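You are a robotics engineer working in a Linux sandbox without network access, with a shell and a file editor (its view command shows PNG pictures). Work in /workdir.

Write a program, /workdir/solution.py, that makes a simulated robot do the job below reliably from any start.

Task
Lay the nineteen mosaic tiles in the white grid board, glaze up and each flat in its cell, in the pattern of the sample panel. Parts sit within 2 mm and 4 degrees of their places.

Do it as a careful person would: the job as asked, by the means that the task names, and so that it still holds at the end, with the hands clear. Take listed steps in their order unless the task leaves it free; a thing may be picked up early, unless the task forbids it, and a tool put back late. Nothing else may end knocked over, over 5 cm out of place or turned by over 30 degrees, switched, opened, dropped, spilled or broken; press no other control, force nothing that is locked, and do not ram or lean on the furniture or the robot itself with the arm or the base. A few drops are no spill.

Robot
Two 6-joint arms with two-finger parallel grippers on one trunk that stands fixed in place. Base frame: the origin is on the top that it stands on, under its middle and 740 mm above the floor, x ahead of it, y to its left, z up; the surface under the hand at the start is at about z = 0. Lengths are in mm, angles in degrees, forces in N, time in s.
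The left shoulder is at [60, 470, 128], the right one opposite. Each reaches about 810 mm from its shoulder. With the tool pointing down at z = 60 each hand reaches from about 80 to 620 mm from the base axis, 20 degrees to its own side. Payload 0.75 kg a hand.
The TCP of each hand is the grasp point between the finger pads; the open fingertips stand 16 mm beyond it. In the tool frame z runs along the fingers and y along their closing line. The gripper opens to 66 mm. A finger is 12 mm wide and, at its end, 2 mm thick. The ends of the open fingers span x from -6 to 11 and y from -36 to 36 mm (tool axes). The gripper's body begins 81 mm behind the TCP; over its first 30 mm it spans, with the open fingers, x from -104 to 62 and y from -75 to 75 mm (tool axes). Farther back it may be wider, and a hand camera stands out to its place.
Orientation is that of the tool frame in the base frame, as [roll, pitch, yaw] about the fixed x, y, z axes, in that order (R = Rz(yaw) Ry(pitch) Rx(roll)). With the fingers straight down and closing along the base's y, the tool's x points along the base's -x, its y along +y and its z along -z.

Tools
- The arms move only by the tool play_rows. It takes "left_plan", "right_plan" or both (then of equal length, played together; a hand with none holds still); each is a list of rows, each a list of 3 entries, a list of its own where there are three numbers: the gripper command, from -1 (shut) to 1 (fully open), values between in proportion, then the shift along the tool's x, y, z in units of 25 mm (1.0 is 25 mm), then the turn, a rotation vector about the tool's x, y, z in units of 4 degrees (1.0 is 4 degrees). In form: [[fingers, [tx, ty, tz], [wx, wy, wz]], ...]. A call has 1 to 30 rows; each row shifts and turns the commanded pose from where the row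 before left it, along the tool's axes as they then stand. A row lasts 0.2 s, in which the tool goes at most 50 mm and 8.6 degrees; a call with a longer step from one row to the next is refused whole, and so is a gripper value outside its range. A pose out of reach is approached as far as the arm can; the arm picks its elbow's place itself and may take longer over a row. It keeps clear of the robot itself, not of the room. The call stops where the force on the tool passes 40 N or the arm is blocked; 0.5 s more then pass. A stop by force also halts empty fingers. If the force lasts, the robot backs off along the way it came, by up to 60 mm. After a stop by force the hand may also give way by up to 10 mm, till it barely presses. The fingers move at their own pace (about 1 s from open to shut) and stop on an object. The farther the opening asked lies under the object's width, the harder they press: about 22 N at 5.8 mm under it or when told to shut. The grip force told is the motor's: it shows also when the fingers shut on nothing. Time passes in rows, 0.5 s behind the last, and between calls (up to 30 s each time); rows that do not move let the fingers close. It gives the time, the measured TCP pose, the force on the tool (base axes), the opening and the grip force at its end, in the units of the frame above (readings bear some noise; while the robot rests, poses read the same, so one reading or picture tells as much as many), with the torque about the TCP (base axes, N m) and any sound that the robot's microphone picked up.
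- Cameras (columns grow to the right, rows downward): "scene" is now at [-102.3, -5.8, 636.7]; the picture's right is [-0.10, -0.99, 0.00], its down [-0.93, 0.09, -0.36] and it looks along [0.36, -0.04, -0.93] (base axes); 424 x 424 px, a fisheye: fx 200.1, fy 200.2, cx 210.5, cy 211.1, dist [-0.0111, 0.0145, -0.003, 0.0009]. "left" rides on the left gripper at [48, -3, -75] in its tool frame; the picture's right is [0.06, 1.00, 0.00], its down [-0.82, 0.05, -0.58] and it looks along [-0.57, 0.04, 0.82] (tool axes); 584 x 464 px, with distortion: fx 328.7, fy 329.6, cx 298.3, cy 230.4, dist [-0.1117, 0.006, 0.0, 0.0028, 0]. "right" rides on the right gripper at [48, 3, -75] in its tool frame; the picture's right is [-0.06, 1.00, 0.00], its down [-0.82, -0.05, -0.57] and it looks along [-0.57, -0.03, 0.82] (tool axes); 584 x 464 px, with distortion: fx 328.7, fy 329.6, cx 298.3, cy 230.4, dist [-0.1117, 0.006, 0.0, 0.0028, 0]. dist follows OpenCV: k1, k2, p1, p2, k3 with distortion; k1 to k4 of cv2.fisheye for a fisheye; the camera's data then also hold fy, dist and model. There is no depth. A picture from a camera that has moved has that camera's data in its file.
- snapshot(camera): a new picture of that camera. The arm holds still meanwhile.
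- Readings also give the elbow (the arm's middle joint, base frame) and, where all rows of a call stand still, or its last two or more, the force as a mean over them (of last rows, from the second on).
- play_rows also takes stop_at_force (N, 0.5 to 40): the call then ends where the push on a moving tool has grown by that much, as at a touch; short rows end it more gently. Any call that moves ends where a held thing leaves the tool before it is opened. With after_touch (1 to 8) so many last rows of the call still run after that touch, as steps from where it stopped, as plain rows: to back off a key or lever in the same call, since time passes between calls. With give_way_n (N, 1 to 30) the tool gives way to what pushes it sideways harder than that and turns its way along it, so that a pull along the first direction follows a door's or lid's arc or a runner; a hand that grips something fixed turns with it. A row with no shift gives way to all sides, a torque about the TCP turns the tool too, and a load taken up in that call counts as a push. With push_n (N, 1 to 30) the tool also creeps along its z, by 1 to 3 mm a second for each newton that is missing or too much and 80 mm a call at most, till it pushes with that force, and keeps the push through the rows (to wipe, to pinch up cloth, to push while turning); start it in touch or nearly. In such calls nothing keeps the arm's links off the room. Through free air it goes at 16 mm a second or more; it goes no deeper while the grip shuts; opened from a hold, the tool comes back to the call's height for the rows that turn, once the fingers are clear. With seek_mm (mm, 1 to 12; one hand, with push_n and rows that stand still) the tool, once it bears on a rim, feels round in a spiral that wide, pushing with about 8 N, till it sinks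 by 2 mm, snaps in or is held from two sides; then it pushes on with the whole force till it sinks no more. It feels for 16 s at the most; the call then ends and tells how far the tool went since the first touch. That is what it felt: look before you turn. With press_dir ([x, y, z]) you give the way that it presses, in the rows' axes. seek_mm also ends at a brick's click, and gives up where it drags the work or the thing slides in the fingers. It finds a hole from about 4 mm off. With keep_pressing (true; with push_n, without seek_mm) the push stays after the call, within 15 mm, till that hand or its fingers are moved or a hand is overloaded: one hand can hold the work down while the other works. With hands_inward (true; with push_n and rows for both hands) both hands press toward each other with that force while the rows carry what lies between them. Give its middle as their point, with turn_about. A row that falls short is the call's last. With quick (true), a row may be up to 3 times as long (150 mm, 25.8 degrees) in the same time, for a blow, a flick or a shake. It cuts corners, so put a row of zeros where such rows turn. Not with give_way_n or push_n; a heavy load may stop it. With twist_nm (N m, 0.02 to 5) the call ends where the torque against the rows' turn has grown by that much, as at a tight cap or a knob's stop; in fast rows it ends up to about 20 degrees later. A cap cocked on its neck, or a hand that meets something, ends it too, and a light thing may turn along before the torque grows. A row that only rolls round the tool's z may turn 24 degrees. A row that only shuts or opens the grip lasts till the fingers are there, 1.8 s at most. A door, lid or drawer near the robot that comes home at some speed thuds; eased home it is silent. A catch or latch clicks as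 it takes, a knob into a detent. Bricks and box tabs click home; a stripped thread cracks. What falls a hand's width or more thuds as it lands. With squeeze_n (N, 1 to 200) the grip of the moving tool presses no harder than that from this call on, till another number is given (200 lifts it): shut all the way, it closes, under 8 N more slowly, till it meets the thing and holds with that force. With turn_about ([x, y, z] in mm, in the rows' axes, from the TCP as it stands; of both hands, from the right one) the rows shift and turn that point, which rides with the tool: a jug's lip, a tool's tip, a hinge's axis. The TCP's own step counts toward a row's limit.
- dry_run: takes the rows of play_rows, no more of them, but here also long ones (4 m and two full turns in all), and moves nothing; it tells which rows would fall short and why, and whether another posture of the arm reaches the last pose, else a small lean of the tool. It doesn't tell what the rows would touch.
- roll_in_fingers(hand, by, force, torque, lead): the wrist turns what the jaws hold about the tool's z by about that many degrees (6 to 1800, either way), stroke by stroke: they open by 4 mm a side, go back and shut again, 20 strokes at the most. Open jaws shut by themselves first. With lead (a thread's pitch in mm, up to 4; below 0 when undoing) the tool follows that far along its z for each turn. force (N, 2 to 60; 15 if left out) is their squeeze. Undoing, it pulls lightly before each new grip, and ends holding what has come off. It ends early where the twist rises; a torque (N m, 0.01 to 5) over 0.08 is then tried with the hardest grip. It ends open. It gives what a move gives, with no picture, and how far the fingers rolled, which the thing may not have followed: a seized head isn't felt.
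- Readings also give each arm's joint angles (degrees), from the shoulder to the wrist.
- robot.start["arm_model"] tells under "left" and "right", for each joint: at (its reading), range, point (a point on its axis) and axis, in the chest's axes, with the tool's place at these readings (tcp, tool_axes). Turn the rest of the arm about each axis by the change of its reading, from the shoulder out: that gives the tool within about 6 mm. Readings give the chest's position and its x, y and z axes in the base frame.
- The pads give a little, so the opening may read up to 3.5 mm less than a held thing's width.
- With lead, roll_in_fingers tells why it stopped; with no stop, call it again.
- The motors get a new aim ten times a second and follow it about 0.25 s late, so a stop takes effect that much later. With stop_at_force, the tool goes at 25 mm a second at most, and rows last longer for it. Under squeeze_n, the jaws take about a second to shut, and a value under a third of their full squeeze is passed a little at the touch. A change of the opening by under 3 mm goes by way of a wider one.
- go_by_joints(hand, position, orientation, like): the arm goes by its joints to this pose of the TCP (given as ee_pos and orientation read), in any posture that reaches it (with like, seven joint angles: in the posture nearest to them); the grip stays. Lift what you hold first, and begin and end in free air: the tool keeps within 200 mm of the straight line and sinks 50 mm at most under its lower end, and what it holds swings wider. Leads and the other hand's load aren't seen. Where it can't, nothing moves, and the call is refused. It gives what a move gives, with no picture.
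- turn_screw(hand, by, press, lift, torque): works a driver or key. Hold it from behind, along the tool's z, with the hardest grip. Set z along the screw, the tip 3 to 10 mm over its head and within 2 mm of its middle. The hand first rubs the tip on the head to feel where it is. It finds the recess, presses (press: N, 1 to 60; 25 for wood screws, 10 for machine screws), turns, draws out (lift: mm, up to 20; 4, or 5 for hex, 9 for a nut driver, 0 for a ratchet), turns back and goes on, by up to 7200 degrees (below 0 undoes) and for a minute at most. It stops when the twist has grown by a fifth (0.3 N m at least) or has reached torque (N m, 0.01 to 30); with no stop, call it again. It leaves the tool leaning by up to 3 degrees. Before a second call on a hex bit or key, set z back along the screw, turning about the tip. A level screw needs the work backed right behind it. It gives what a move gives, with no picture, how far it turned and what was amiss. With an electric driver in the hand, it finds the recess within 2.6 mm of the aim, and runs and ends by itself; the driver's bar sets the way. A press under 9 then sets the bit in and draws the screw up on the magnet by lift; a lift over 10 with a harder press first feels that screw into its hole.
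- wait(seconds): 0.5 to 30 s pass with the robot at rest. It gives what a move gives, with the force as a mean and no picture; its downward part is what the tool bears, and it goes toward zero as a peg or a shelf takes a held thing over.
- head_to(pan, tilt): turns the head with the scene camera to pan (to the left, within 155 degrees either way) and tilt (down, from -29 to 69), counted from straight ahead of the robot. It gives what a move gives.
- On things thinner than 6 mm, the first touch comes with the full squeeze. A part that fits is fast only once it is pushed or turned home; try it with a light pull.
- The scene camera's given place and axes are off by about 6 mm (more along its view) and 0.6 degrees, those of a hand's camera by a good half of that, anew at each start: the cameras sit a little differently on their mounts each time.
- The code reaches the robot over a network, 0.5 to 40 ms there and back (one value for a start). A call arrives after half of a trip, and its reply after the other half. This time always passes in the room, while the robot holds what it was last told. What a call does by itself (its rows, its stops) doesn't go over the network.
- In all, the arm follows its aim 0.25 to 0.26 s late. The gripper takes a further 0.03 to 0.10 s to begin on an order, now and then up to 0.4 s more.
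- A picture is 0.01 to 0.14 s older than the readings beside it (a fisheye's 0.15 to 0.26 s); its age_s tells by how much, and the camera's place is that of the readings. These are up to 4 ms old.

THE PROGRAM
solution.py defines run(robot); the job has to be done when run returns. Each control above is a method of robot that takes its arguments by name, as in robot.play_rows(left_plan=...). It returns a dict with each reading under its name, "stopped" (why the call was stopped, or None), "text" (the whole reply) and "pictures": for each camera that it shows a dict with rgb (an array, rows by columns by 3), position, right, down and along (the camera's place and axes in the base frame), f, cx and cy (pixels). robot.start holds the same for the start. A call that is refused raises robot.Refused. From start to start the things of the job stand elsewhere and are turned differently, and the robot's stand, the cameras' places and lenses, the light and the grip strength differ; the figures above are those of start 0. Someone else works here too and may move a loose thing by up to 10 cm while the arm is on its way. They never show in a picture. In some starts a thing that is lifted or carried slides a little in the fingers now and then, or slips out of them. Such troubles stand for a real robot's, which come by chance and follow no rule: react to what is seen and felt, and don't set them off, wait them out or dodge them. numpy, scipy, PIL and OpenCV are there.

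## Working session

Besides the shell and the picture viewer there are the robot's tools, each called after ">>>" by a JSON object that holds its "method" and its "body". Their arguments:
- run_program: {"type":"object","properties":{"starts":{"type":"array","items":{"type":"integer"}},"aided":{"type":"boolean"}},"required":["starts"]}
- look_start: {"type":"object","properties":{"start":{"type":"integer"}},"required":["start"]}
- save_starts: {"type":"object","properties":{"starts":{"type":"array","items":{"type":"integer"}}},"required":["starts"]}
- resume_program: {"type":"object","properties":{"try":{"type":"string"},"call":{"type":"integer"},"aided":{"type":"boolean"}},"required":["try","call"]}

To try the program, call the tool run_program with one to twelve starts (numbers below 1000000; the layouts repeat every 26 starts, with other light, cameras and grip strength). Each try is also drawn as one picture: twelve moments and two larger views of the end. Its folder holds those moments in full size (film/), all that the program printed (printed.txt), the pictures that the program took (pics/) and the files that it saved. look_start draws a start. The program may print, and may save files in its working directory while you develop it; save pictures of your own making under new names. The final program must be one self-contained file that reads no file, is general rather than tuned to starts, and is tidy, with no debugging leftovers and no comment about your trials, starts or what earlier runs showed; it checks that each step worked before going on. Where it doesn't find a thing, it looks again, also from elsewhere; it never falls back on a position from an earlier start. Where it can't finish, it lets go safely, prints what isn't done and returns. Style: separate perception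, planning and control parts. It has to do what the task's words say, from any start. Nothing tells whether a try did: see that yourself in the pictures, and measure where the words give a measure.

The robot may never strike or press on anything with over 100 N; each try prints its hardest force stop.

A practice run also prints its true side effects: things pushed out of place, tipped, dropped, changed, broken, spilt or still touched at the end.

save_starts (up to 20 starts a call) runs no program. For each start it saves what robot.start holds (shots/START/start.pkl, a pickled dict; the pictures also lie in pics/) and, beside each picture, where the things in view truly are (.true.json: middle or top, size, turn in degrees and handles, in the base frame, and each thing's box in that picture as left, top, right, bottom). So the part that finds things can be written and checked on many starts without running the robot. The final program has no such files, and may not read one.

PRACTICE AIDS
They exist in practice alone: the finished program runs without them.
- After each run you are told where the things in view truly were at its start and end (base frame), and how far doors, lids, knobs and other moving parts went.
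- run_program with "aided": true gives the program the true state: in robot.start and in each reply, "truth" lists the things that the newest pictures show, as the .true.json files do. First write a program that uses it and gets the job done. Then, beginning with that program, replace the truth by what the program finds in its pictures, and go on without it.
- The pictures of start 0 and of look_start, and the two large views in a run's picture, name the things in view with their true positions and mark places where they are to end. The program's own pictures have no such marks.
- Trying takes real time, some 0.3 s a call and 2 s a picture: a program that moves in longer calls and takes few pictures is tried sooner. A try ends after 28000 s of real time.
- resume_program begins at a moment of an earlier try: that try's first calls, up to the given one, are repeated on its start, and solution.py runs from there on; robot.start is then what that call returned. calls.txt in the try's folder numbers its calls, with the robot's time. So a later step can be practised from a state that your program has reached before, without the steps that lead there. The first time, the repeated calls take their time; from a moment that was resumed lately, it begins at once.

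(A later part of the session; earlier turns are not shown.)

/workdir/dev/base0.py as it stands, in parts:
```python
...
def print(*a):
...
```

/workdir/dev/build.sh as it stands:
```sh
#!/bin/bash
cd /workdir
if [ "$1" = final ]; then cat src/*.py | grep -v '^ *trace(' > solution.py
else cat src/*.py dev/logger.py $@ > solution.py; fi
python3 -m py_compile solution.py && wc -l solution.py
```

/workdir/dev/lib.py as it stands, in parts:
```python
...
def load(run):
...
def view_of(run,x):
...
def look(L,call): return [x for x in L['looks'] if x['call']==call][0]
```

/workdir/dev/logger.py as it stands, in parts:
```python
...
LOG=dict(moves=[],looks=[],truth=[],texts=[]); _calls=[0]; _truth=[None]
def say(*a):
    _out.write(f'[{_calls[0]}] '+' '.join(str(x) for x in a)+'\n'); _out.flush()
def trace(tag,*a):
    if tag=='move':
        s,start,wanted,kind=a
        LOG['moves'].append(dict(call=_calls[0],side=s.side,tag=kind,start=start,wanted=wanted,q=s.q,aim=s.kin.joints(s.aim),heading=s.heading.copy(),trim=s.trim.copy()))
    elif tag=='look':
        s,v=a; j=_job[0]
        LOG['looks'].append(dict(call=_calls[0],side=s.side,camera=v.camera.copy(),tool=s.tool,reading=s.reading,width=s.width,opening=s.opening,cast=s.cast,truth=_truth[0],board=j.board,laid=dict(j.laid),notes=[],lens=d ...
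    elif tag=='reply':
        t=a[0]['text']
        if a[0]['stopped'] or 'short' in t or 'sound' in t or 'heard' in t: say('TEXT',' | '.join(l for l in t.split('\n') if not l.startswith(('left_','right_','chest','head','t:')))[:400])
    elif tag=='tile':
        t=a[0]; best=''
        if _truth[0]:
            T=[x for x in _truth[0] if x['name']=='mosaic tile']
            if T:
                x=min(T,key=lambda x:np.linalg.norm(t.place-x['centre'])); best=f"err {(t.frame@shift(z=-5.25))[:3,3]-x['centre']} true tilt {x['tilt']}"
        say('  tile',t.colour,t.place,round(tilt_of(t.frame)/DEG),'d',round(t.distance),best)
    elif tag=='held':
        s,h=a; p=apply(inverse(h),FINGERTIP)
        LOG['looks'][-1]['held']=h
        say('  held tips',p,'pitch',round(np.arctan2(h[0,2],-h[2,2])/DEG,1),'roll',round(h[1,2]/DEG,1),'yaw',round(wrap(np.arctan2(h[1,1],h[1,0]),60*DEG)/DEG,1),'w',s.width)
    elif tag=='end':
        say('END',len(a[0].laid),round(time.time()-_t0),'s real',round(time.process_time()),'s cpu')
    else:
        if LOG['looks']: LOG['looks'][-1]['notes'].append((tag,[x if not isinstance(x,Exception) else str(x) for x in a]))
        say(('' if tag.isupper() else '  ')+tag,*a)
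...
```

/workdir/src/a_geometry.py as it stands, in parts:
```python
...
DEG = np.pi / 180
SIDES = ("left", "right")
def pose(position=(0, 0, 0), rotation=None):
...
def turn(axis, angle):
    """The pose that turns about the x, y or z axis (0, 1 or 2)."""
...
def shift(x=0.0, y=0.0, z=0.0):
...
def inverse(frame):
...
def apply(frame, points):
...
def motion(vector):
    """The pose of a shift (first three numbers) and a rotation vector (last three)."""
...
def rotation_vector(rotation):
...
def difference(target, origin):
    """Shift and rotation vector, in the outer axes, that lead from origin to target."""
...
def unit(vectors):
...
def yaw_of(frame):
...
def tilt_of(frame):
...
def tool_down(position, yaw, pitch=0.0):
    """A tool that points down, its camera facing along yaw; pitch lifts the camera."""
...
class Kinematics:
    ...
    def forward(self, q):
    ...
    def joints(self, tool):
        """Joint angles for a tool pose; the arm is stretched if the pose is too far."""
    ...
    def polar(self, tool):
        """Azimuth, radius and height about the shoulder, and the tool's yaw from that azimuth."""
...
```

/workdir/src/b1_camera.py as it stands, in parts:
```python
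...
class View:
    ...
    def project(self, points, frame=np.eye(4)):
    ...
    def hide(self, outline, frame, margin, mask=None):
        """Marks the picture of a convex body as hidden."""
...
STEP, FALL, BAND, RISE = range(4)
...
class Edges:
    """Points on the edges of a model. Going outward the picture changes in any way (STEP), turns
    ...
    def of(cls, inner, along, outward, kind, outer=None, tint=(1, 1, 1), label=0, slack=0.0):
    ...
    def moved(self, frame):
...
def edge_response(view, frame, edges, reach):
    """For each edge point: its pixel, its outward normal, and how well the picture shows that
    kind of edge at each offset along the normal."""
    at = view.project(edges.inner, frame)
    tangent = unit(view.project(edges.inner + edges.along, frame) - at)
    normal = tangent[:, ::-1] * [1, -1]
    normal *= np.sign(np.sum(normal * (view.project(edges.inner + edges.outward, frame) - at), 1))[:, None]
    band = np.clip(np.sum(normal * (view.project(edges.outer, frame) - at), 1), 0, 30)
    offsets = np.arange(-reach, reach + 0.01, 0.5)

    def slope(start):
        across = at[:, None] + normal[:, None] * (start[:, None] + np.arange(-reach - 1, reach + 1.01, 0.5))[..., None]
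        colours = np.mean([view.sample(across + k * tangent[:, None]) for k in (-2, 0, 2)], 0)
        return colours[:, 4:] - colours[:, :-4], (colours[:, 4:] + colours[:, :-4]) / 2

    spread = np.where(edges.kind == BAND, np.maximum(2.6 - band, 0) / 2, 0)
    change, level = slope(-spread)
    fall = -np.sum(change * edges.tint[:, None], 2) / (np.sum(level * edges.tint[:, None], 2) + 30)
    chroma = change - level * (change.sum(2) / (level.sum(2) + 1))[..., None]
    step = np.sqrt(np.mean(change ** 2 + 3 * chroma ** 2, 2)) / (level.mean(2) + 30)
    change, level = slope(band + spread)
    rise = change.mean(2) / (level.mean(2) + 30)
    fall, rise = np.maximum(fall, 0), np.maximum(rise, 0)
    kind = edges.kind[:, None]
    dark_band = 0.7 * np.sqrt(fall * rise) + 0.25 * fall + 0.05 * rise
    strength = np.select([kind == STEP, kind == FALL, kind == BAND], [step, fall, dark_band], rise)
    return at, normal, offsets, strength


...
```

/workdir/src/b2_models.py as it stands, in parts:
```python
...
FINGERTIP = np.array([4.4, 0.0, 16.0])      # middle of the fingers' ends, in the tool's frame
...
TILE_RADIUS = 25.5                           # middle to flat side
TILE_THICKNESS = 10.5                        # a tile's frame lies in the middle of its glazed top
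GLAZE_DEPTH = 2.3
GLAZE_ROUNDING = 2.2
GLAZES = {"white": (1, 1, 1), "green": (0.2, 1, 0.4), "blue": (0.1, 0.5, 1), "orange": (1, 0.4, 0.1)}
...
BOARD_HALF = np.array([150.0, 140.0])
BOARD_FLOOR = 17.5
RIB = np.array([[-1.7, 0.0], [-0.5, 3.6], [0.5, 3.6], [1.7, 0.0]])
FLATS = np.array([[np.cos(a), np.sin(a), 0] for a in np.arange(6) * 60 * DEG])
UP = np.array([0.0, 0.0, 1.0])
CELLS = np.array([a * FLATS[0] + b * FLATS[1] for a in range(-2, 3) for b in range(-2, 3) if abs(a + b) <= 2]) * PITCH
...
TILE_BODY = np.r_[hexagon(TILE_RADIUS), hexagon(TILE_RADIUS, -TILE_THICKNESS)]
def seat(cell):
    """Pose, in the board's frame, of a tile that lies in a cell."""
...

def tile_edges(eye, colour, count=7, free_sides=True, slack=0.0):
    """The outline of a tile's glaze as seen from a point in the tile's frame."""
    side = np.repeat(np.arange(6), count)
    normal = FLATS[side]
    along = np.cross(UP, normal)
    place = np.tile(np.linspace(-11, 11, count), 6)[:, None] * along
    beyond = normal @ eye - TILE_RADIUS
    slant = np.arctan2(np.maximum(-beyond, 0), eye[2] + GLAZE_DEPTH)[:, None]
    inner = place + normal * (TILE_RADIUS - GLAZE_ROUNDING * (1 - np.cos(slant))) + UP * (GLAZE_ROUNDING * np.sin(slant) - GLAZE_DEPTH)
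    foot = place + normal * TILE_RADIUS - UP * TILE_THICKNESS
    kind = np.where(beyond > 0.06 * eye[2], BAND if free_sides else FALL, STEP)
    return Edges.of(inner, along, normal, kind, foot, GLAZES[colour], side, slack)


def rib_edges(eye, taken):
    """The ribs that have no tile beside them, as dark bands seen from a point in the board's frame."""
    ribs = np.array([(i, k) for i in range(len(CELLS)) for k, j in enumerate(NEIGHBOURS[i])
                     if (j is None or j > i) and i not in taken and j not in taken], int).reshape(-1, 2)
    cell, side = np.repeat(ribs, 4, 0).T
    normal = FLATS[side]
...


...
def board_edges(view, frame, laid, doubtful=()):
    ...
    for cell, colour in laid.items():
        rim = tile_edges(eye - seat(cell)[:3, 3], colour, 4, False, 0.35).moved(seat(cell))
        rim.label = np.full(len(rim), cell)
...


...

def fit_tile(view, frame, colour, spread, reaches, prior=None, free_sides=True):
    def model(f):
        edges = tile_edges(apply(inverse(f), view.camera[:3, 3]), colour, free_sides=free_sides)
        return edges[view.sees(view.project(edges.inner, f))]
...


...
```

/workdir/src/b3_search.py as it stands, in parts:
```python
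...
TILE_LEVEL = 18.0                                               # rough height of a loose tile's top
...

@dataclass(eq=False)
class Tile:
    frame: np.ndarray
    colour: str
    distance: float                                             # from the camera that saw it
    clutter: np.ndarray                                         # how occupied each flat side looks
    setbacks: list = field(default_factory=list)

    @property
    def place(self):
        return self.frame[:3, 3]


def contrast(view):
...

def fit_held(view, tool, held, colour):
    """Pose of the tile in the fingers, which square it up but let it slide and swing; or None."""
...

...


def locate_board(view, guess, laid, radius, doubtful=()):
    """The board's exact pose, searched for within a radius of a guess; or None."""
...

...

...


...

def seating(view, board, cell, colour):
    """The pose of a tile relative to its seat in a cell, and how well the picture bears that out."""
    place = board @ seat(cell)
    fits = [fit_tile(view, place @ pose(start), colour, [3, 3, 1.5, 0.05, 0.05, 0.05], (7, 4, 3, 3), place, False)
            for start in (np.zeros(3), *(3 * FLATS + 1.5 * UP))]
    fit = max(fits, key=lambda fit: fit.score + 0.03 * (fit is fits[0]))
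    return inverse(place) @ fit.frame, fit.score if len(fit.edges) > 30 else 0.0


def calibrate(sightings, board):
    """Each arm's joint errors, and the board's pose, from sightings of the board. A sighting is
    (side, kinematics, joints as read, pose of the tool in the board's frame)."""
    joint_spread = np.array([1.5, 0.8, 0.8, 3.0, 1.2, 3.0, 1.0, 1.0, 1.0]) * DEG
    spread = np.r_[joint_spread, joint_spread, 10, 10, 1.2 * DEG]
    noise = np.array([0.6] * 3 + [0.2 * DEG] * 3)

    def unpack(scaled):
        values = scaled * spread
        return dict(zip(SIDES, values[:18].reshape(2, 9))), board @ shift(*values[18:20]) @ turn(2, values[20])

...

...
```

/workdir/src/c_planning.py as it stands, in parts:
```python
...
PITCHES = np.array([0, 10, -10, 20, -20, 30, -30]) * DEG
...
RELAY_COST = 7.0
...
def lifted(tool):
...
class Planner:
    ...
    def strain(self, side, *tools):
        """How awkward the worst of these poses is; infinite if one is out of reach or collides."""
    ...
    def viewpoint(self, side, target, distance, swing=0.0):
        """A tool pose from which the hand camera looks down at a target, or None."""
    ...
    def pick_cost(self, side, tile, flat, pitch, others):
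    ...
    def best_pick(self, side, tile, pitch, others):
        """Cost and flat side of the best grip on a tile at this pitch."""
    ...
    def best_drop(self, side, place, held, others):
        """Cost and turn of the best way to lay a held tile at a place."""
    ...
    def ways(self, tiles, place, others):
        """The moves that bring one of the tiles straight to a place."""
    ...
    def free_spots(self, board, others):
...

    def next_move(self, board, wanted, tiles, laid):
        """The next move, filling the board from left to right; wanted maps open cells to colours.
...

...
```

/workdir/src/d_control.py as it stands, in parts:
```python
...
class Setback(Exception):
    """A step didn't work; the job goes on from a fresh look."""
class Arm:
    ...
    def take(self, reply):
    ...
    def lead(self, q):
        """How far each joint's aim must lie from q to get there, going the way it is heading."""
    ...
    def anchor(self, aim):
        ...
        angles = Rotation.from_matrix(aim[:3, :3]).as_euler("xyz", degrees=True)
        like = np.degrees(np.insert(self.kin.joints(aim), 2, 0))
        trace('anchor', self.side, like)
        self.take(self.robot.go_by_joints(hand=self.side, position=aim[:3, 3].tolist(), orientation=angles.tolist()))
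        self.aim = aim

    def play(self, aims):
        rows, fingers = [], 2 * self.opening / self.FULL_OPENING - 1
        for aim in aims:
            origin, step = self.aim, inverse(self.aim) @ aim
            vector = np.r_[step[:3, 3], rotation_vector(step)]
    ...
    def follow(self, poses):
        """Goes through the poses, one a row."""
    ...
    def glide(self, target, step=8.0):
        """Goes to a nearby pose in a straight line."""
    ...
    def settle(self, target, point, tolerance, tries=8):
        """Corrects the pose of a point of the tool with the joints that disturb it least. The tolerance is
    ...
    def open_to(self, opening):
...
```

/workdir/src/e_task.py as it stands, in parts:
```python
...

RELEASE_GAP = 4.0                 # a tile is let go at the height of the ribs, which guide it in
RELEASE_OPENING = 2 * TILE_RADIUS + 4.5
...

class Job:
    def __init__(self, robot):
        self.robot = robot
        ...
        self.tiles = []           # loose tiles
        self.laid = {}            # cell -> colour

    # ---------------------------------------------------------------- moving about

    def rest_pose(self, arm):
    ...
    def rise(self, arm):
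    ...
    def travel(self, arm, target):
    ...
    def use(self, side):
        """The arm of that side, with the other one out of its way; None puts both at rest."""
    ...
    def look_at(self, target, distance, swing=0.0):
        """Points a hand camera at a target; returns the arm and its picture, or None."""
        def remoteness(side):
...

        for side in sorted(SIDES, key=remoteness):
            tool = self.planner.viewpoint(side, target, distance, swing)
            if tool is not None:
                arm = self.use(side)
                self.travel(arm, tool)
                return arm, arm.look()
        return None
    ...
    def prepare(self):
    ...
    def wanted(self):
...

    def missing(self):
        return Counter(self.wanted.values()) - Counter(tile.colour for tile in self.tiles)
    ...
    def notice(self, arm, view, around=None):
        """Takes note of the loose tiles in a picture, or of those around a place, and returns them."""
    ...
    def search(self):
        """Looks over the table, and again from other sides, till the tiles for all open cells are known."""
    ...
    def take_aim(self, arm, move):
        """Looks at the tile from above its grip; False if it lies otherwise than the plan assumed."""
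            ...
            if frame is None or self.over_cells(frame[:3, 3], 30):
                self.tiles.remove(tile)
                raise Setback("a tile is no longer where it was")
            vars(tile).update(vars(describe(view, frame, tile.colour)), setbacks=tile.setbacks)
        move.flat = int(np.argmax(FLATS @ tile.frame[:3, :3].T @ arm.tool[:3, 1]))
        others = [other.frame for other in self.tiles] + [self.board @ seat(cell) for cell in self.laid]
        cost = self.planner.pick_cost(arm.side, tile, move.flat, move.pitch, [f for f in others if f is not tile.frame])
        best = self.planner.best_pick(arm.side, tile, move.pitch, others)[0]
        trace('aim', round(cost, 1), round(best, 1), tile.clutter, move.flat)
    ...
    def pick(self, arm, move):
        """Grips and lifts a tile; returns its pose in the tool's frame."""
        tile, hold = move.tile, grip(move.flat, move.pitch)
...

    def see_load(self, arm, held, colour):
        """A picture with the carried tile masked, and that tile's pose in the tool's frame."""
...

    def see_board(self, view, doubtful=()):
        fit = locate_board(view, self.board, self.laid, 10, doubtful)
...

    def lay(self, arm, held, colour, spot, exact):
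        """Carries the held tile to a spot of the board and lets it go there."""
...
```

View /workdir/v/a.png

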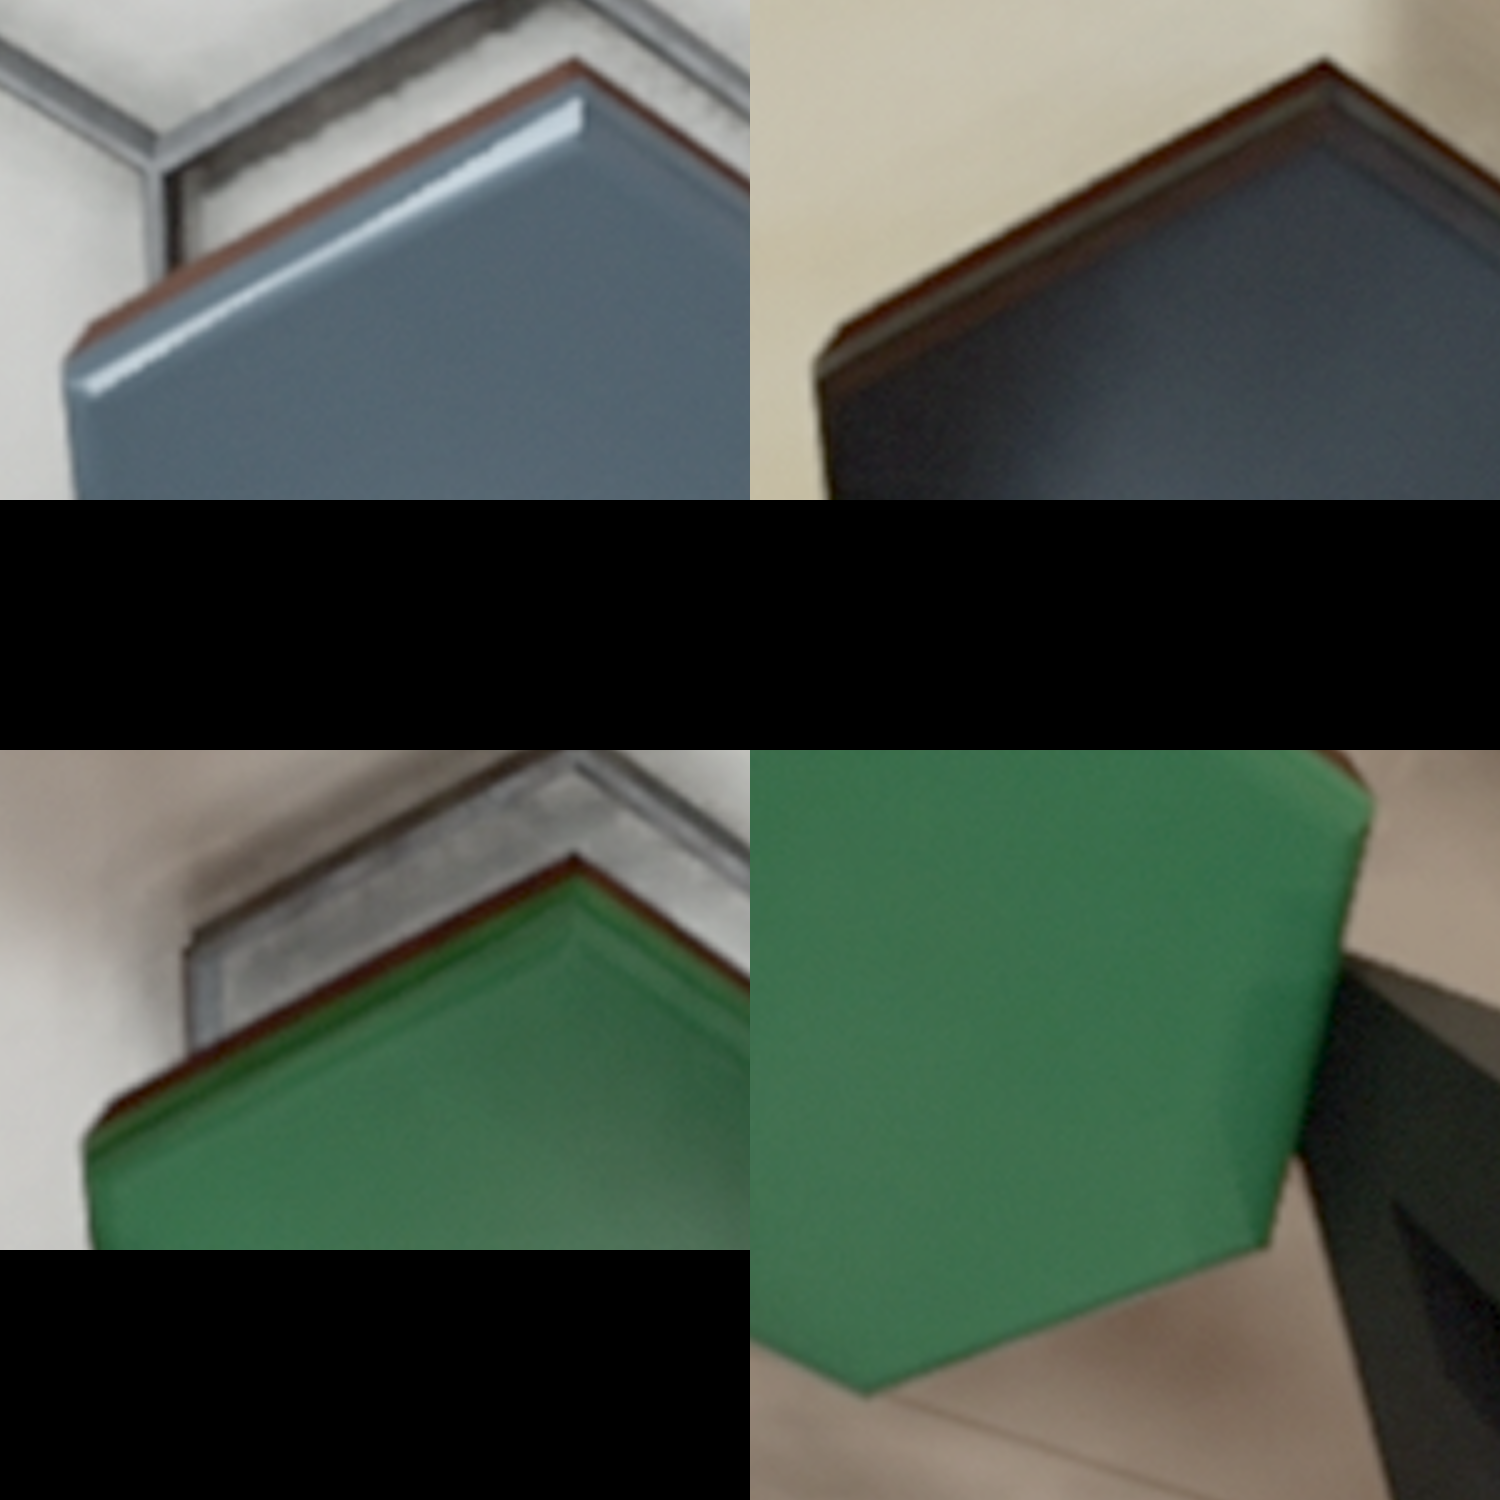

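```bash
cd /workdir && cp -r src src_v1 && python3 - <<'E'
import re
def sub(f,a,b):
    s=open(f).read(); assert s.count(a)==1,(f,a,s.count(a)); open(f,'w').write(s.replace(a,b))
f='src/b2_models.py'
sub(f,'BOARD_FLOOR = 17.5','BOARD_FLOOR = 16.0')
s=open(f).read()
a=s.index('def tile_edges'); b=s.index('def rib_edges')
s=s[:a]+'''def tile_edges(eye, colour, near_kind, count=7, slack=0.0):
    """The outline of a tile as seen from a point in its frame. A brown side that faces the eye shows
    as a BAND on the table, by its foot (RISE) in the air, and by its top (FALL) in the board."""
    side = np.repeat(np.arange(6), count)
    normal = FLATS[side]
    along = np.cross(UP, normal)
    rim = np.tile(np.linspace(-11, 11, count), 6)[:, None] * along + normal * TILE_RADIUS
    beyond = normal @ eye - TILE_RADIUS
    slant = np.arctan2(np.maximum(-beyond, 0), eye[2] + GLAZE_DEPTH)[:, None]
    top = rim - normal * GLAZE_ROUNDING * (1 - np.cos(slant)) + UP * (GLAZE_ROUNDING * np.sin(slant) - GLAZE_DEPTH)
    foot = rim - UP * TILE_THICKNESS
    inner = np.where(beyond[:, None] > 0, foot, top) if near_kind == RISE else top
    return Edges.of(inner, along, normal, np.where(beyond > 0.06 * eye[2], near_kind, STEP), foot, GLAZES[colour], side, slack)


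'''+s[b:]
s=s.replace("tile_edges(eye - seat(cell)[:3, 3], colour, 4, False, 0.35)","tile_edges(eye - seat(cell)[:3, 3], colour, FALL, 4, 0.35)")
s=s.replace("prior=None, free_sides=True):","prior=None, near_kind=BAND):").replace("colour, free_sides=free_sides)","colour, near_kind)")
open(f,'w').write(s)
sub('src/b1_camera.py','''    band = np.clip(np.sum(normal * (view.project(edges.outer, frame) - at), 1), 0, 30)''','''    band = np.clip(np.sum(normal * (view.project(edges.outer, frame) - at), 1), 0, 30)''')
f='src/b3_search.py'
s=open(f).read()
a=s.index('def fit_held'); b=s.index('def locate_board')
s=s[:a]+'''def fit_held(view, tool, held, colour, settled):
    """Pose of the tile in the fingers, which square it up but let it slide and swing; or None.
    A settled pose is kept unless the picture shows that the tile has moved."""
    def attempt(slide, swing, reaches):
        start = tool @ shift(*slide) @ held @ motion(np.r_[0, 0, 0, held[1, :3] * swing])
        return fit_tile(view, start, colour, [3, 3, 3, 0.1, 0.1, 0.04], reaches, near_kind=RISE)

    if settled:
        fit = fit_tile(view, tool @ held, colour, [0.15] * 3 + [0.003] * 3, (3, 3), near_kind=RISE)
        trace('held kept', round(fit.score, 2), difference(fit.frame, tool @ held)[:3])
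        if fit.score > 0.66 and np.linalg.norm(difference(fit.frame, tool @ held)[:3]) < 0.35:
            return held
    fit = attempt((0, 0, 0), 0, (8, 5, 3, 3))
    if fit.score < 0.85:
        starts = itertools.product(((0, 0, 0), (-6, 0, 0), (6, 0, 0), (0, 0, 4)), (0, -0.25, 0.25))
        fit = max([fit] + [attempt(*start, (14, 8, 5, 3, 3)) for start in starts], key=lambda fit: fit.score)
    trace('held fit', round(fit.score, 2), len(fit.edges))
    return inverse(tool) @ fit.frame if fit.score > 0.6 and len(fit.edges) > 24 else None


'''+s[b:]
a=s.index('def seating'); b=s.index('def calibrate')
s=s[:a]+'''def seating(view, board, cell, colour):
    """The pose of a tile relative to its seat, in a picture from above; None if no tile is near it."""
    place = board @ seat(cell)
    fit = fit_tile(view, place, colour, [2, 2, 0.2, 0.004, 0.004, 0.05], (4, 3, 3), place, FALL)
    trace('seat fit', cell, colour, round(fit.score, 2), (inverse(place) @ fit.frame)[:3, 3])
    if fit.score < 0.9:
        rivals = [fit_tile(view, place @ pose(start), colour, [4, 4, 2, 0.06, 0.06, 0.1], (7, 4, 3, 3), near_kind=FALL)
                  for start in 3 * FLATS + 2 * UP]
        rival = max(rivals, key=lambda fit: fit.score)
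        trace('seat rival', round(rival.score, 2), (inverse(place) @ rival.frame)[:3, 3], rotation_vector(inverse(place) @ rival.frame) / DEG)
        fit = rival if rival.score > fit.score + 0.1 else fit
    return inverse(place) @ fit.frame if fit.score > 0.55 and len(fit.edges) > 30 else None


def is_seated(offset, play):
    return np.linalg.norm(offset[:3, 3]) < play and np.linalg.norm(rotation_vector(offset)) < 3 * DEG


'''+s[b:]
open(f,'w').write(s)

f='src/c_planning.py'
s=open(f).read()
a=s.index('    def next_move')
s=s[:a]+'''    def moves_to(self, cell, board, candidates, others):
        """Moves that bring one of the candidates to a cell, or, where no arm reaches both well,
        to a corner of the board from which the other arm can go on."""
        place = board @ seat(cell)
        moves = [replace(move, cell=cell, spot=seat(cell)) for move in self.ways(candidates, place, others)]
        if candidates and min((move.cost for move in moves), default=np.inf) > RELAY_COST:
            for spot in self.free_spots(board, others):
                relayed = Tile(board @ spot, candidates[0].colour, 0, np.zeros(6))
                onward = min((move.cost for move in self.ways([relayed], place, others)), default=np.inf)
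                if onward < np.inf:
                    moves += [replace(move, cost=move.cost + onward + RELAY_COST, spot=spot)
                              for move in self.ways(candidates, relayed.frame, others)]
        return moves

    def next_move(self, board, wanted, tiles, laid):
        """The next move: tiles that lie astray on the cells go first, then the board is filled
        from left to right. wanted maps open cells to colours."""
        others = [tile.frame for tile in tiles] + [board @ seat(cell) for cell in laid]
        order = sorted(wanted, key=lambda cell: -(board @ seat(cell))[1, 3])
        covering = {cell: [tile for tile in tiles if np.linalg.norm((tile.frame - board @ seat(cell))[:2, 3]) < 54]
                    for cell in range(len(CELLS))}
        strays = [tile for tile in tiles if len(tile.setbacks) < 4 and any(tile in on for on in covering.values())]
        for group in [[tile] for tile in sorted(strays, key=lambda tile: -tile.place[2])] + [tiles]:
            for cell in order:
                fitting = [tile for tile in group if tile.colour == wanted[cell] and covering[cell] in ([], [tile])]
                moves = self.moves_to(cell, board, fitting, others)
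                if moves:
                    return min(moves, key=lambda move: move.cost)
            moves = [replace(move, spot=spot) for spot in self.free_spots(board, others) if group is not tiles
                     for move in self.ways(group, board @ spot, others)]
            if moves:
                return min(moves, key=lambda move: move.cost)
        return None
'''
open(f,'w').write(s)

f='src/d_control.py'
sub(f,'''        like = np.degrees(np.insert(self.kin.joints(aim), 2, 0))
        trace('anchor', self.side, like)
        self.take(self.robot.go_by_joints(hand=self.side, position=aim[:3, 3].tolist(), orientation=angles.tolist()))
        self.aim = aim
''','''        try:
            self.take(self.robot.go_by_joints(hand=self.side, position=aim[:3, 3].tolist(), orientation=angles.tolist()))
            self.aim = aim
        except self.robot.Refused:
            trace('REFUSED', self.side)
            self.aim = self.kin.forward(self.q + self.lead(self.q))
''')

f='src/e_task.py'
s=open(f).read()
s=s.replace("RELEASE_GAP = 4.0                 # a tile is let go at the height of the ribs, which guide it in","RELEASE_GAP = 6.5                 # a tile is let go just over the ribs, which guide it in")
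s=s.replace('''class Job:
''','''@dataclass
class Load:
    colour: str
    held: np.ndarray              # the tile's pose in the tool's frame
    origin: np.ndarray            # where it was picked up


class Job:
''')
s=s.replace('''        self.laid = {}            # cell -> colour
''','''        self.laid = {}            # cell -> colour
        self.unchecked = set()    # cells whose tile hasn't been seen to lie flat
        self.load = None
''')
s=s.replace('''        self.tiles.remove(tile)
        self.rise(arm)
        return inverse(hold)
''','''        self.tiles.remove(tile)
        self.load = Load(tile.colour, inverse(hold), tile.frame)
        self.rise(arm)
''').replace('''"""Grips and lifts a tile; returns its pose in the tool's frame."""''','''"""Grips and lifts a tile."""''')
a=s.index('    def see_load'); b=s.index('    def see_board')
s=s[:a]+'''    def see_load(self, arm, settled=False):
        """Finds the carried tile's pose in the fingers; returns the picture with that tile masked."""
        view = arm.look()
        held = fit_held(view, arm.tool, self.load.held, self.load.colour, settled) if arm.holds_tile else None
        if held is None:
            raise Setback("the tile in the fingers can't be made out")
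        self.load.held = held
        view.hide(TILE_BODY, arm.tool @ held, 4)
        trace('held', arm, held)
        return view

'''+s[b:]
a=s.index('    def lay(')
s=s[:a]+'''    def lay(self, arm, spot, exact):
        """Carries the held tile to a spot of the board and lets it go there."""
        self.rise(arm)
        self.see_load(arm)
        cost, twist = self.planner.best_drop(arm.side, self.board @ spot, self.load.held, self.obstacles)
        if np.isinf(cost):
            raise Setback("the place for a tile is out of reach")
        spot = spot @ turn(2, twist) @ shift(z=RELEASE_GAP if exact else 2.5)
        self.travel(arm, lifted(self.board @ spot @ inverse(self.load.held)))
        low = False
        for attempt in range(8):
            self.see_board(self.see_load(arm, low))
            held = self.load.held
            miss = difference(arm.tool @ held, self.board @ spot)
            aside, low = np.hypot(*miss[:2]), False
            trace('lay', attempt, miss * [1, 1, 1, 57.3, 57.3, 57.3])
            slack = (1 + 0.1 * attempt) if exact else 2.5
            if aside + 10 * abs(miss[5]) < 0.75 * slack and abs(miss[2]) < slack and np.hypot(*miss[3:5]) < 2.5 * DEG:
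                trace('RELEASE', miss * [1, 1, 1, 57.3, 57.3, 57.3])
                return self.let_go(arm)
            target = self.board @ spot @ inverse(held)
            if aside > 30 or self.planner.strain(arm.side, target) == np.inf:
                raise Setback("the board is no longer where it was")
            if aside > 4 or np.linalg.norm(miss[3:]) > 6 * DEG:
                if miss[2] < 10:
                    arm.glide(shift(z=12) @ arm.tool, 6)
                arm.glide(shift(z=16) @ target)
                arm.settle(shift(z=16) @ target, held, (1.5, 2.0, 1.5 * DEG, 1.5 * DEG), 3)
                continue
            if miss[2] > 6:
                arm.glide(shift(z=3) @ target, 7)
            arm.settle(target, held, (0.45, 0.8, 1.3 * DEG, 0.8 * DEG), 6)
            low = True
        raise Setback("a tile doesn't come to rest over its place")

    def let_go(self, arm):
        arm.open_to(RELEASE_OPENING)
        self.load = None

    def withdraw(self, arm):
        arm.glide(shift(z=14) @ arm.tool, 5)
        arm.opening = arm.FULL_OPENING
        arm.glide(lifted(shift(z=8) @ arm.tool))

    def put_back(self, arm):
        """Sets the held tile down where it was picked up."""
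        origin, colour = self.load.origin, self.load.colour
        target = origin @ shift(z=1.5) @ inverse(self.load.held)
        target = min((origin @ turn(2, k * 60 * DEG) @ inverse(origin) @ target for k in range(6)),
                     key=lambda tool: self.planner.strain(arm.side, tool, lifted(tool)))
        self.travel(arm, lifted(target))
        arm.glide(shift(z=4) @ target)
        arm.settle(target, self.load.held, (2.0, 1.0, 3 * DEG, 3 * DEG), 4)
        self.let_go(arm)
        self.tiles.append(Tile(origin, colour, np.inf, np.zeros(6), [np.zeros(3)]))
        self.withdraw(arm)

    def deliver(self, arm, move):
        """Brings the held tile to the move's place, or failing that back to where it lay."""
        colour = self.load.colour
        for _ in range(3):
            try:
                self.lay(arm, move.spot, move.cell is not None)
                break
            except Setback as setback:
                trace('SETBACK', setback)
                if not arm.holds_tile:
                    raise Setback("a tile slipped out of the fingers") from setback
        else:
            self.put_back(arm)
            raise Setback("a tile couldn't be brought to its place")
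        if move.cell is None:
            self.tiles.append(Tile(self.board @ move.spot, colour, np.inf, np.zeros(6)))
        else:
            self.laid[move.cell] = colour
            self.unchecked.add(move.cell)
        self.withdraw(arm)
        if move.cell is None:
            self.notice(arm, arm.look(), self.tiles[-1].place)

    # ---------------------------------------------------------------- checking and mending

    def look_down(self, cell, distance):
        sight = self.look_at((self.board @ seat(cell))[:3, 3], distance, None)
        if sight is None:
            raise Setback("a cell can't be looked at")
        self.see_board(sight[1], self.unchecked)
        return sight

    def nudge(self, arm, cell, offset):
        """Rests the shut fingers on a tile that has caught on a rib, and draws it into its cell."""
        place = self.board @ seat(cell)
        way = -unit((place @ offset - place)[:3, 3] * [1, 1, 0]) * (np.hypot(*offset[:2, 3]) + 2.5)
        touch = min((tool_down((place @ offset)[:3, 3], yaw_of(arm.tool) + k * 30 * DEG, pitch) @ pose(-FINGERTIP)
                     for k in (0, 1, -1, 2, -2, 3, -3) for pitch in PITCHES[:5]),
                    key=lambda tool: self.planner.strain(arm.side, tool, lifted(tool)) + tilt_of(tool))
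        arm.open_to(0)
        self.travel(arm, lifted(touch))
        arm.glide(shift(z=6) @ touch)
        arm.settle(shift(z=4) @ touch, pose(FINGERTIP), (2.0, 1.5, 3 * DEG, 5 * DEG), 2)
        arm.follow([pose(way * share) @ shift(z=-depth) @ touch
                    for share, depth in ((0, 0), (0, 3), (0, 5), (0, 5), (0.3, 5), (0.6, 5), (1, 5), (1, 5))])
        trace('nudged', way, difference(arm.tool, touch)[:3])
        arm.glide(shift(z=12) @ arm.tool, 5)
        arm.opening = arm.FULL_OPENING
        arm.glide(lifted(shift(z=8) @ arm.tool))

    def bed_in(self, cell):
        """Makes sure that a tile lies flat in its cell; one that won't counts as loose again."""
        for attempt in range(4):
            arm, view = self.look_down(cell, 150)
            offset = seating(view, self.board, cell, self.laid[cell])
            trace('seating', cell, self.laid[cell], offset, self)
            if offset is not None and is_seated(offset, 1.1 + 0.1 * attempt):
                return self.unchecked.remove(cell)
            if offset is None or attempt == 3:
                break
            self.nudge(arm, cell, offset)
        self.unchecked.remove(cell)
        del self.laid[cell]
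        self.notice(arm, view)
        raise Setback("a tile doesn't lie flat in its cell")

    def recover(self):
        """After a setback: looks for a tile that has left the fingers, and gets the hand clear."""
        arm = self.arms[self.active or SIDES[0]]
        if self.load and arm.holds_tile:
            return self.put_back(arm)
        lost, self.load = self.load, None
        self.rise(arm)
        if arm.opening < arm.FULL_OPENING:
            arm.open_to(arm.FULL_OPENING)
        sight = lost and self.look_at(np.r_[arm.tool[:2, 3], TILE_LEVEL], 260, None)
        if sight:
            self.notice(*sight)

    # ---------------------------------------------------------------- the whole

    def step(self):
        if self.unchecked:
            return self.bed_in(min(self.unchecked))
        if self.missing():
            self.search()
        move = self.planner.next_move(self.board, self.wanted, self.tiles, self.laid)
        if move is None:
            raise Setback("no tile can be brought to an open cell")
        trace('MOVE', len(self.laid), move.side, move.tile.colour, move.tile.place, 'tilt', round(tilt_of(move.tile.frame) / DEG), 'pitch', round(move.pitch / DEG), 'cell', move.cell, 'cost', round(move.cost, 1))
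        arm = self.use(move.side)
        if self.take_aim(arm, move):
            self.pick(arm, move)
            self.deliver(arm, move)

    def work(self):
        self.prepare()
        setbacks, upset = 0, False
        while (self.wanted or self.unchecked) and setbacks < 10:
            try:
                self.recover() if upset else self.step()
                upset = False
            except Setback as setback:
                trace('SETBACK', setback)
                setbacks, upset = setbacks + 1, True
        self.use(None)


def run(robot):
    job = Job(robot)
    try:
        job.work()
    except Setback as setback:
        print(setback)
    trace('end', job)
'''
s=s.replace('''    def missing(self):''','''    @property
    def obstacles(self):
        return [tile.frame for tile in self.tiles] + [self.board @ seat(cell) for cell in self.laid]

    def missing(self):''')
s=s.replace('''        others = [other.frame for other in self.tiles] + [self.board @ seat(cell) for cell in self.laid]
        cost = self.planner.pick_cost(arm.side, tile, move.flat, move.pitch, [f for f in others if f is not tile.frame])
        best = self.planner.best_pick(arm.side, tile, move.pitch, others)[0]''','''        cost = self.planner.pick_cost(arm.side, tile, move.flat, move.pitch, [f for f in self.obstacles if f is not tile.frame])
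        best = self.planner.best_pick(arm.side, tile, move.pitch, self.obstacles)[0]''')
s=s.replace('''        """Points a hand camera at a target; returns the arm and its picture, or None."""''','''        """Points a hand camera at a target, facing by swing away from the arm's line, or with None
        as it faces now; returns the arm and its picture, or None."""''')
s=s.replace('''            tool = self.planner.viewpoint(side, target, distance, swing)
''','''            arm = self.arms[side]
            tool = self.planner.viewpoint(side, target, distance, arm.kin.polar(arm.tool)[3] if swing is None else swing)
''').replace('''                arm = self.use(side)
                self.travel(arm, tool)
                return arm, arm.look()''','''                self.travel(self.use(side), tool)
                return arm, arm.look()''')
open(f,'w').write(s)

f='dev/logger.py'
sub(f,"    elif tag=='end':","""    elif tag=='seating':
        cell,colour,off,j=a; tr=''
        LOG['looks'][-1]['seating']=(cell,colour,off,j.board.copy())
        if _truth[0]:
            T=[x for x in _truth[0] if x['name']=='mosaic tile']; p=(j.board@seat(cell))[:3,3]
            if T:
                x=min(T,key=lambda x:np.linalg.norm(p-x['centre'])); tr=f"true {x['centre']} tilt {x['tilt']}"
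        say('SEATING',cell,colour,None if off is None else f'{off[:3,3]} {rotation_vector(off)/DEG}',tr)
    elif tag=='end':""")
sub(f,"def say(*a):","def say(*a):")
E
cat > dev/exp6.py <<'E'
_lay=Job.lay; _rng=np.random.default_rng(5); _n=[0]
def _lay2(self,arm,spot,exact):
    if exact:
        r=[0,1.2,1.7,2.2,2.8,3.6][_n[0]%6]; _n[0]+=1; a=_rng.uniform(0,6.28)
        say('OFFSET',r,np.array([r*np.cos(a),r*np.sin(a)]))
        spot=spot@shift(r*np.cos(a),r*np.sin(a))
    return _lay(self,arm,spot,exact)
Job.lay=_lay2
E
dev/build.sh dev/exp6.py && python3 - <<'E'
exec(open('/workdir/dev/lib.py').read())
for run in ('008_start1','008_start20'):
    L=load(run); last=None
    for x in L['looks']:
        if 'held' in x:
            col=[n for y in L['looks'] if y['call']<=x['call'] for n in y['notes'] if n[0]=='MOVE'][-1][1][2]
            v=view_of(run,x); h=fit_held(v,x['tool'],x['held'],col,False)
            f=lambda h:f"{apply(inverse(h),FINGERTIP).round(1)} {np.arctan2(h[0,2],-h[2,2])/DEG:5.1f} {h[1,2]/DEG:5.1f}"
            if x['call']<180: print(x['call'],col,f(x['held']),'|',f(h))
E
```

```text
1710 solution.py
62 green [-0.1 -1.6 -6. ]  -0.9   0.2 | [-0.2 -1.4 -5.9]  -1.4   0.7
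64 green [-0.1 -1.7 -6. ]  -1.5  -0.4 | [-0.1 -1.4 -5.8]  -2.2  -0.5
72 green [-0.1 -1.9 -6.2]  -1.5  -0.1 | [-1.7 -2.6 -7. ]  -0.5   4.3
75 green [-0.2 -2.  -6.5]  -1.7   0.3 | [-0.7 -2.2 -7.3]  -4.2   1.7
92 blue [-0.2 -0.7 -5.4]   9.6   0.4 | [-0.2 -0.7 -5.4]   9.6   0.5
94 blue [ 0.  -0.9 -5.6]   9.3  -0.3 | [ 0.  -0.9 -5.6]   9.3  -0.4
99 blue [-0.3 -1.1 -5.2]  13.0   1.6 | [-0.3 -1.1 -5.1]  13.5   1.8
105 blue [-0.4 -1.  -5.2]  12.6   2.7 | [-0.4 -1.  -5.2]  12.6   2.7
112 blue [-0.5 -0.9 -5.2]  11.6   2.9 | [-0.5 -0.9 -5.3]  11.4   2.9
125 blue [ 0.  -2.9 -7.7]  -0.6   1.7 | [-0.1 -2.8 -7.7]  -1.3   2.6
127 blue [-0.2 -2.9 -7.9]   0.0  -0.7 | [-0.1 -2.9 -7.9]  -0.1  -1.3
135 blue [ 0.5 -3.3 -7.6]   2.8  -2.7 | [ 0.5 -4.  -9.4]  -3.5  -2.5
139 blue [  0.4  -4.8 -10.3]  -4.0  -3.4 | [ -0.3  -5.4 -10.1]   4.6   0.9
142 blue [-0.3 -3.1 -8.2]  -0.8  -1.2 | [-0.2 -2.9 -8. ]  -0.9  -1.5
145 blue [-0.2 -3.2 -8.1]  -1.3  -0.2 | [-2.   0.3 -5.6]  -3.0   0.2
159 green [ 0.5  0.1 -5. ]  -1.4  -0.2 | [ 0.3 -0.  -4.9]  -1.8  -0.2
162 green [ 0.4  0.1 -5. ]  -0.8  -0.5 | [ 0.1 -0.  -4.9]  -1.2  -0.6
170 green [ 0.5  0.3 -5.6]  -0.6   1.1 | [ 0.5  0.3 -5.7]  -1.1   1.1
177 green [ 0.5  0.3 -5.7]  -0.8   1.2 | [ 0.5  0.2 -5.6]  -0.7   1.3
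85 green [ 0.4  0.3 -5.6]   0.1  -0.9 | [ 0.6  0.4 -5.5]  -0.4  -1.1
88 green [ 0.5  0.  -5.9]  -1.9  -1.5 | [ 0.7  0.3 -5.5]  -1.8  -0.7
91 green [ 0.2 -0.1 -6.1]  -1.2  -0.8 | [ 0.3 -0.1 -6. ]  -1.5  -1.4
98 green [ 0.1  0.2 -5.9]  -1.0   0.1 | [ 0.3  0.4 -5.8]  -1.6   0.3
105 green [ 0.  -0.1 -6.1]  -1.0  -0.5 | [-0.2 -1.1 -7.7]  -4.3  -3.1
112 green [ 0.1  0.1 -6. ]  -1.0  -0.1 | [ 0.4  0.3 -5.7]  -1.3  -0.2
125 blue [ 0.   2.1 -4.8]  -0.0  -0.5 | [ 0.   2.4 -4.6]  -0.4  -0.5
127 blue [ 0.   2.2 -4.8]  -0.4  -0.9 | [ 0.1  2.4 -4.7]  -0.9  -0.8
132 blue [-0.2  1.9 -5.4]  -1.2   0.3 | [-0.   2.1 -5.3]  -1.5  -0.4
139 blue [ 0.1  1.8 -5.2]  -0.2  -0.7 | [ 0.3  1.9 -5.2]  -0.8  -1.6
146 blue [ 0.8  1.4 -5.5]   0.4  -3.3 | [ 1.   1.7 -5.2]  -0.2  -3.6
153 blue [-0.1  2.  -5.1]  -0.7  -0.1 | [ 0.   2.3 -4.8]  -0.8  -0.6
160 blue [ 0.2  1.6 -5.3]  -0.0  -1.6 | [ 0.6  1.5 -6.3]  -2.7  -2.6
174 green [-1.   0.6 -5.4]   0.0  -0.9 | [-1.4  0.8 -4.8]   0.3  -0.9
176 green [-1.1  0.6 -5.2]   0.5  -1.4 | [-1.3  0.8 -5. ]  -0.1  -1.6
```

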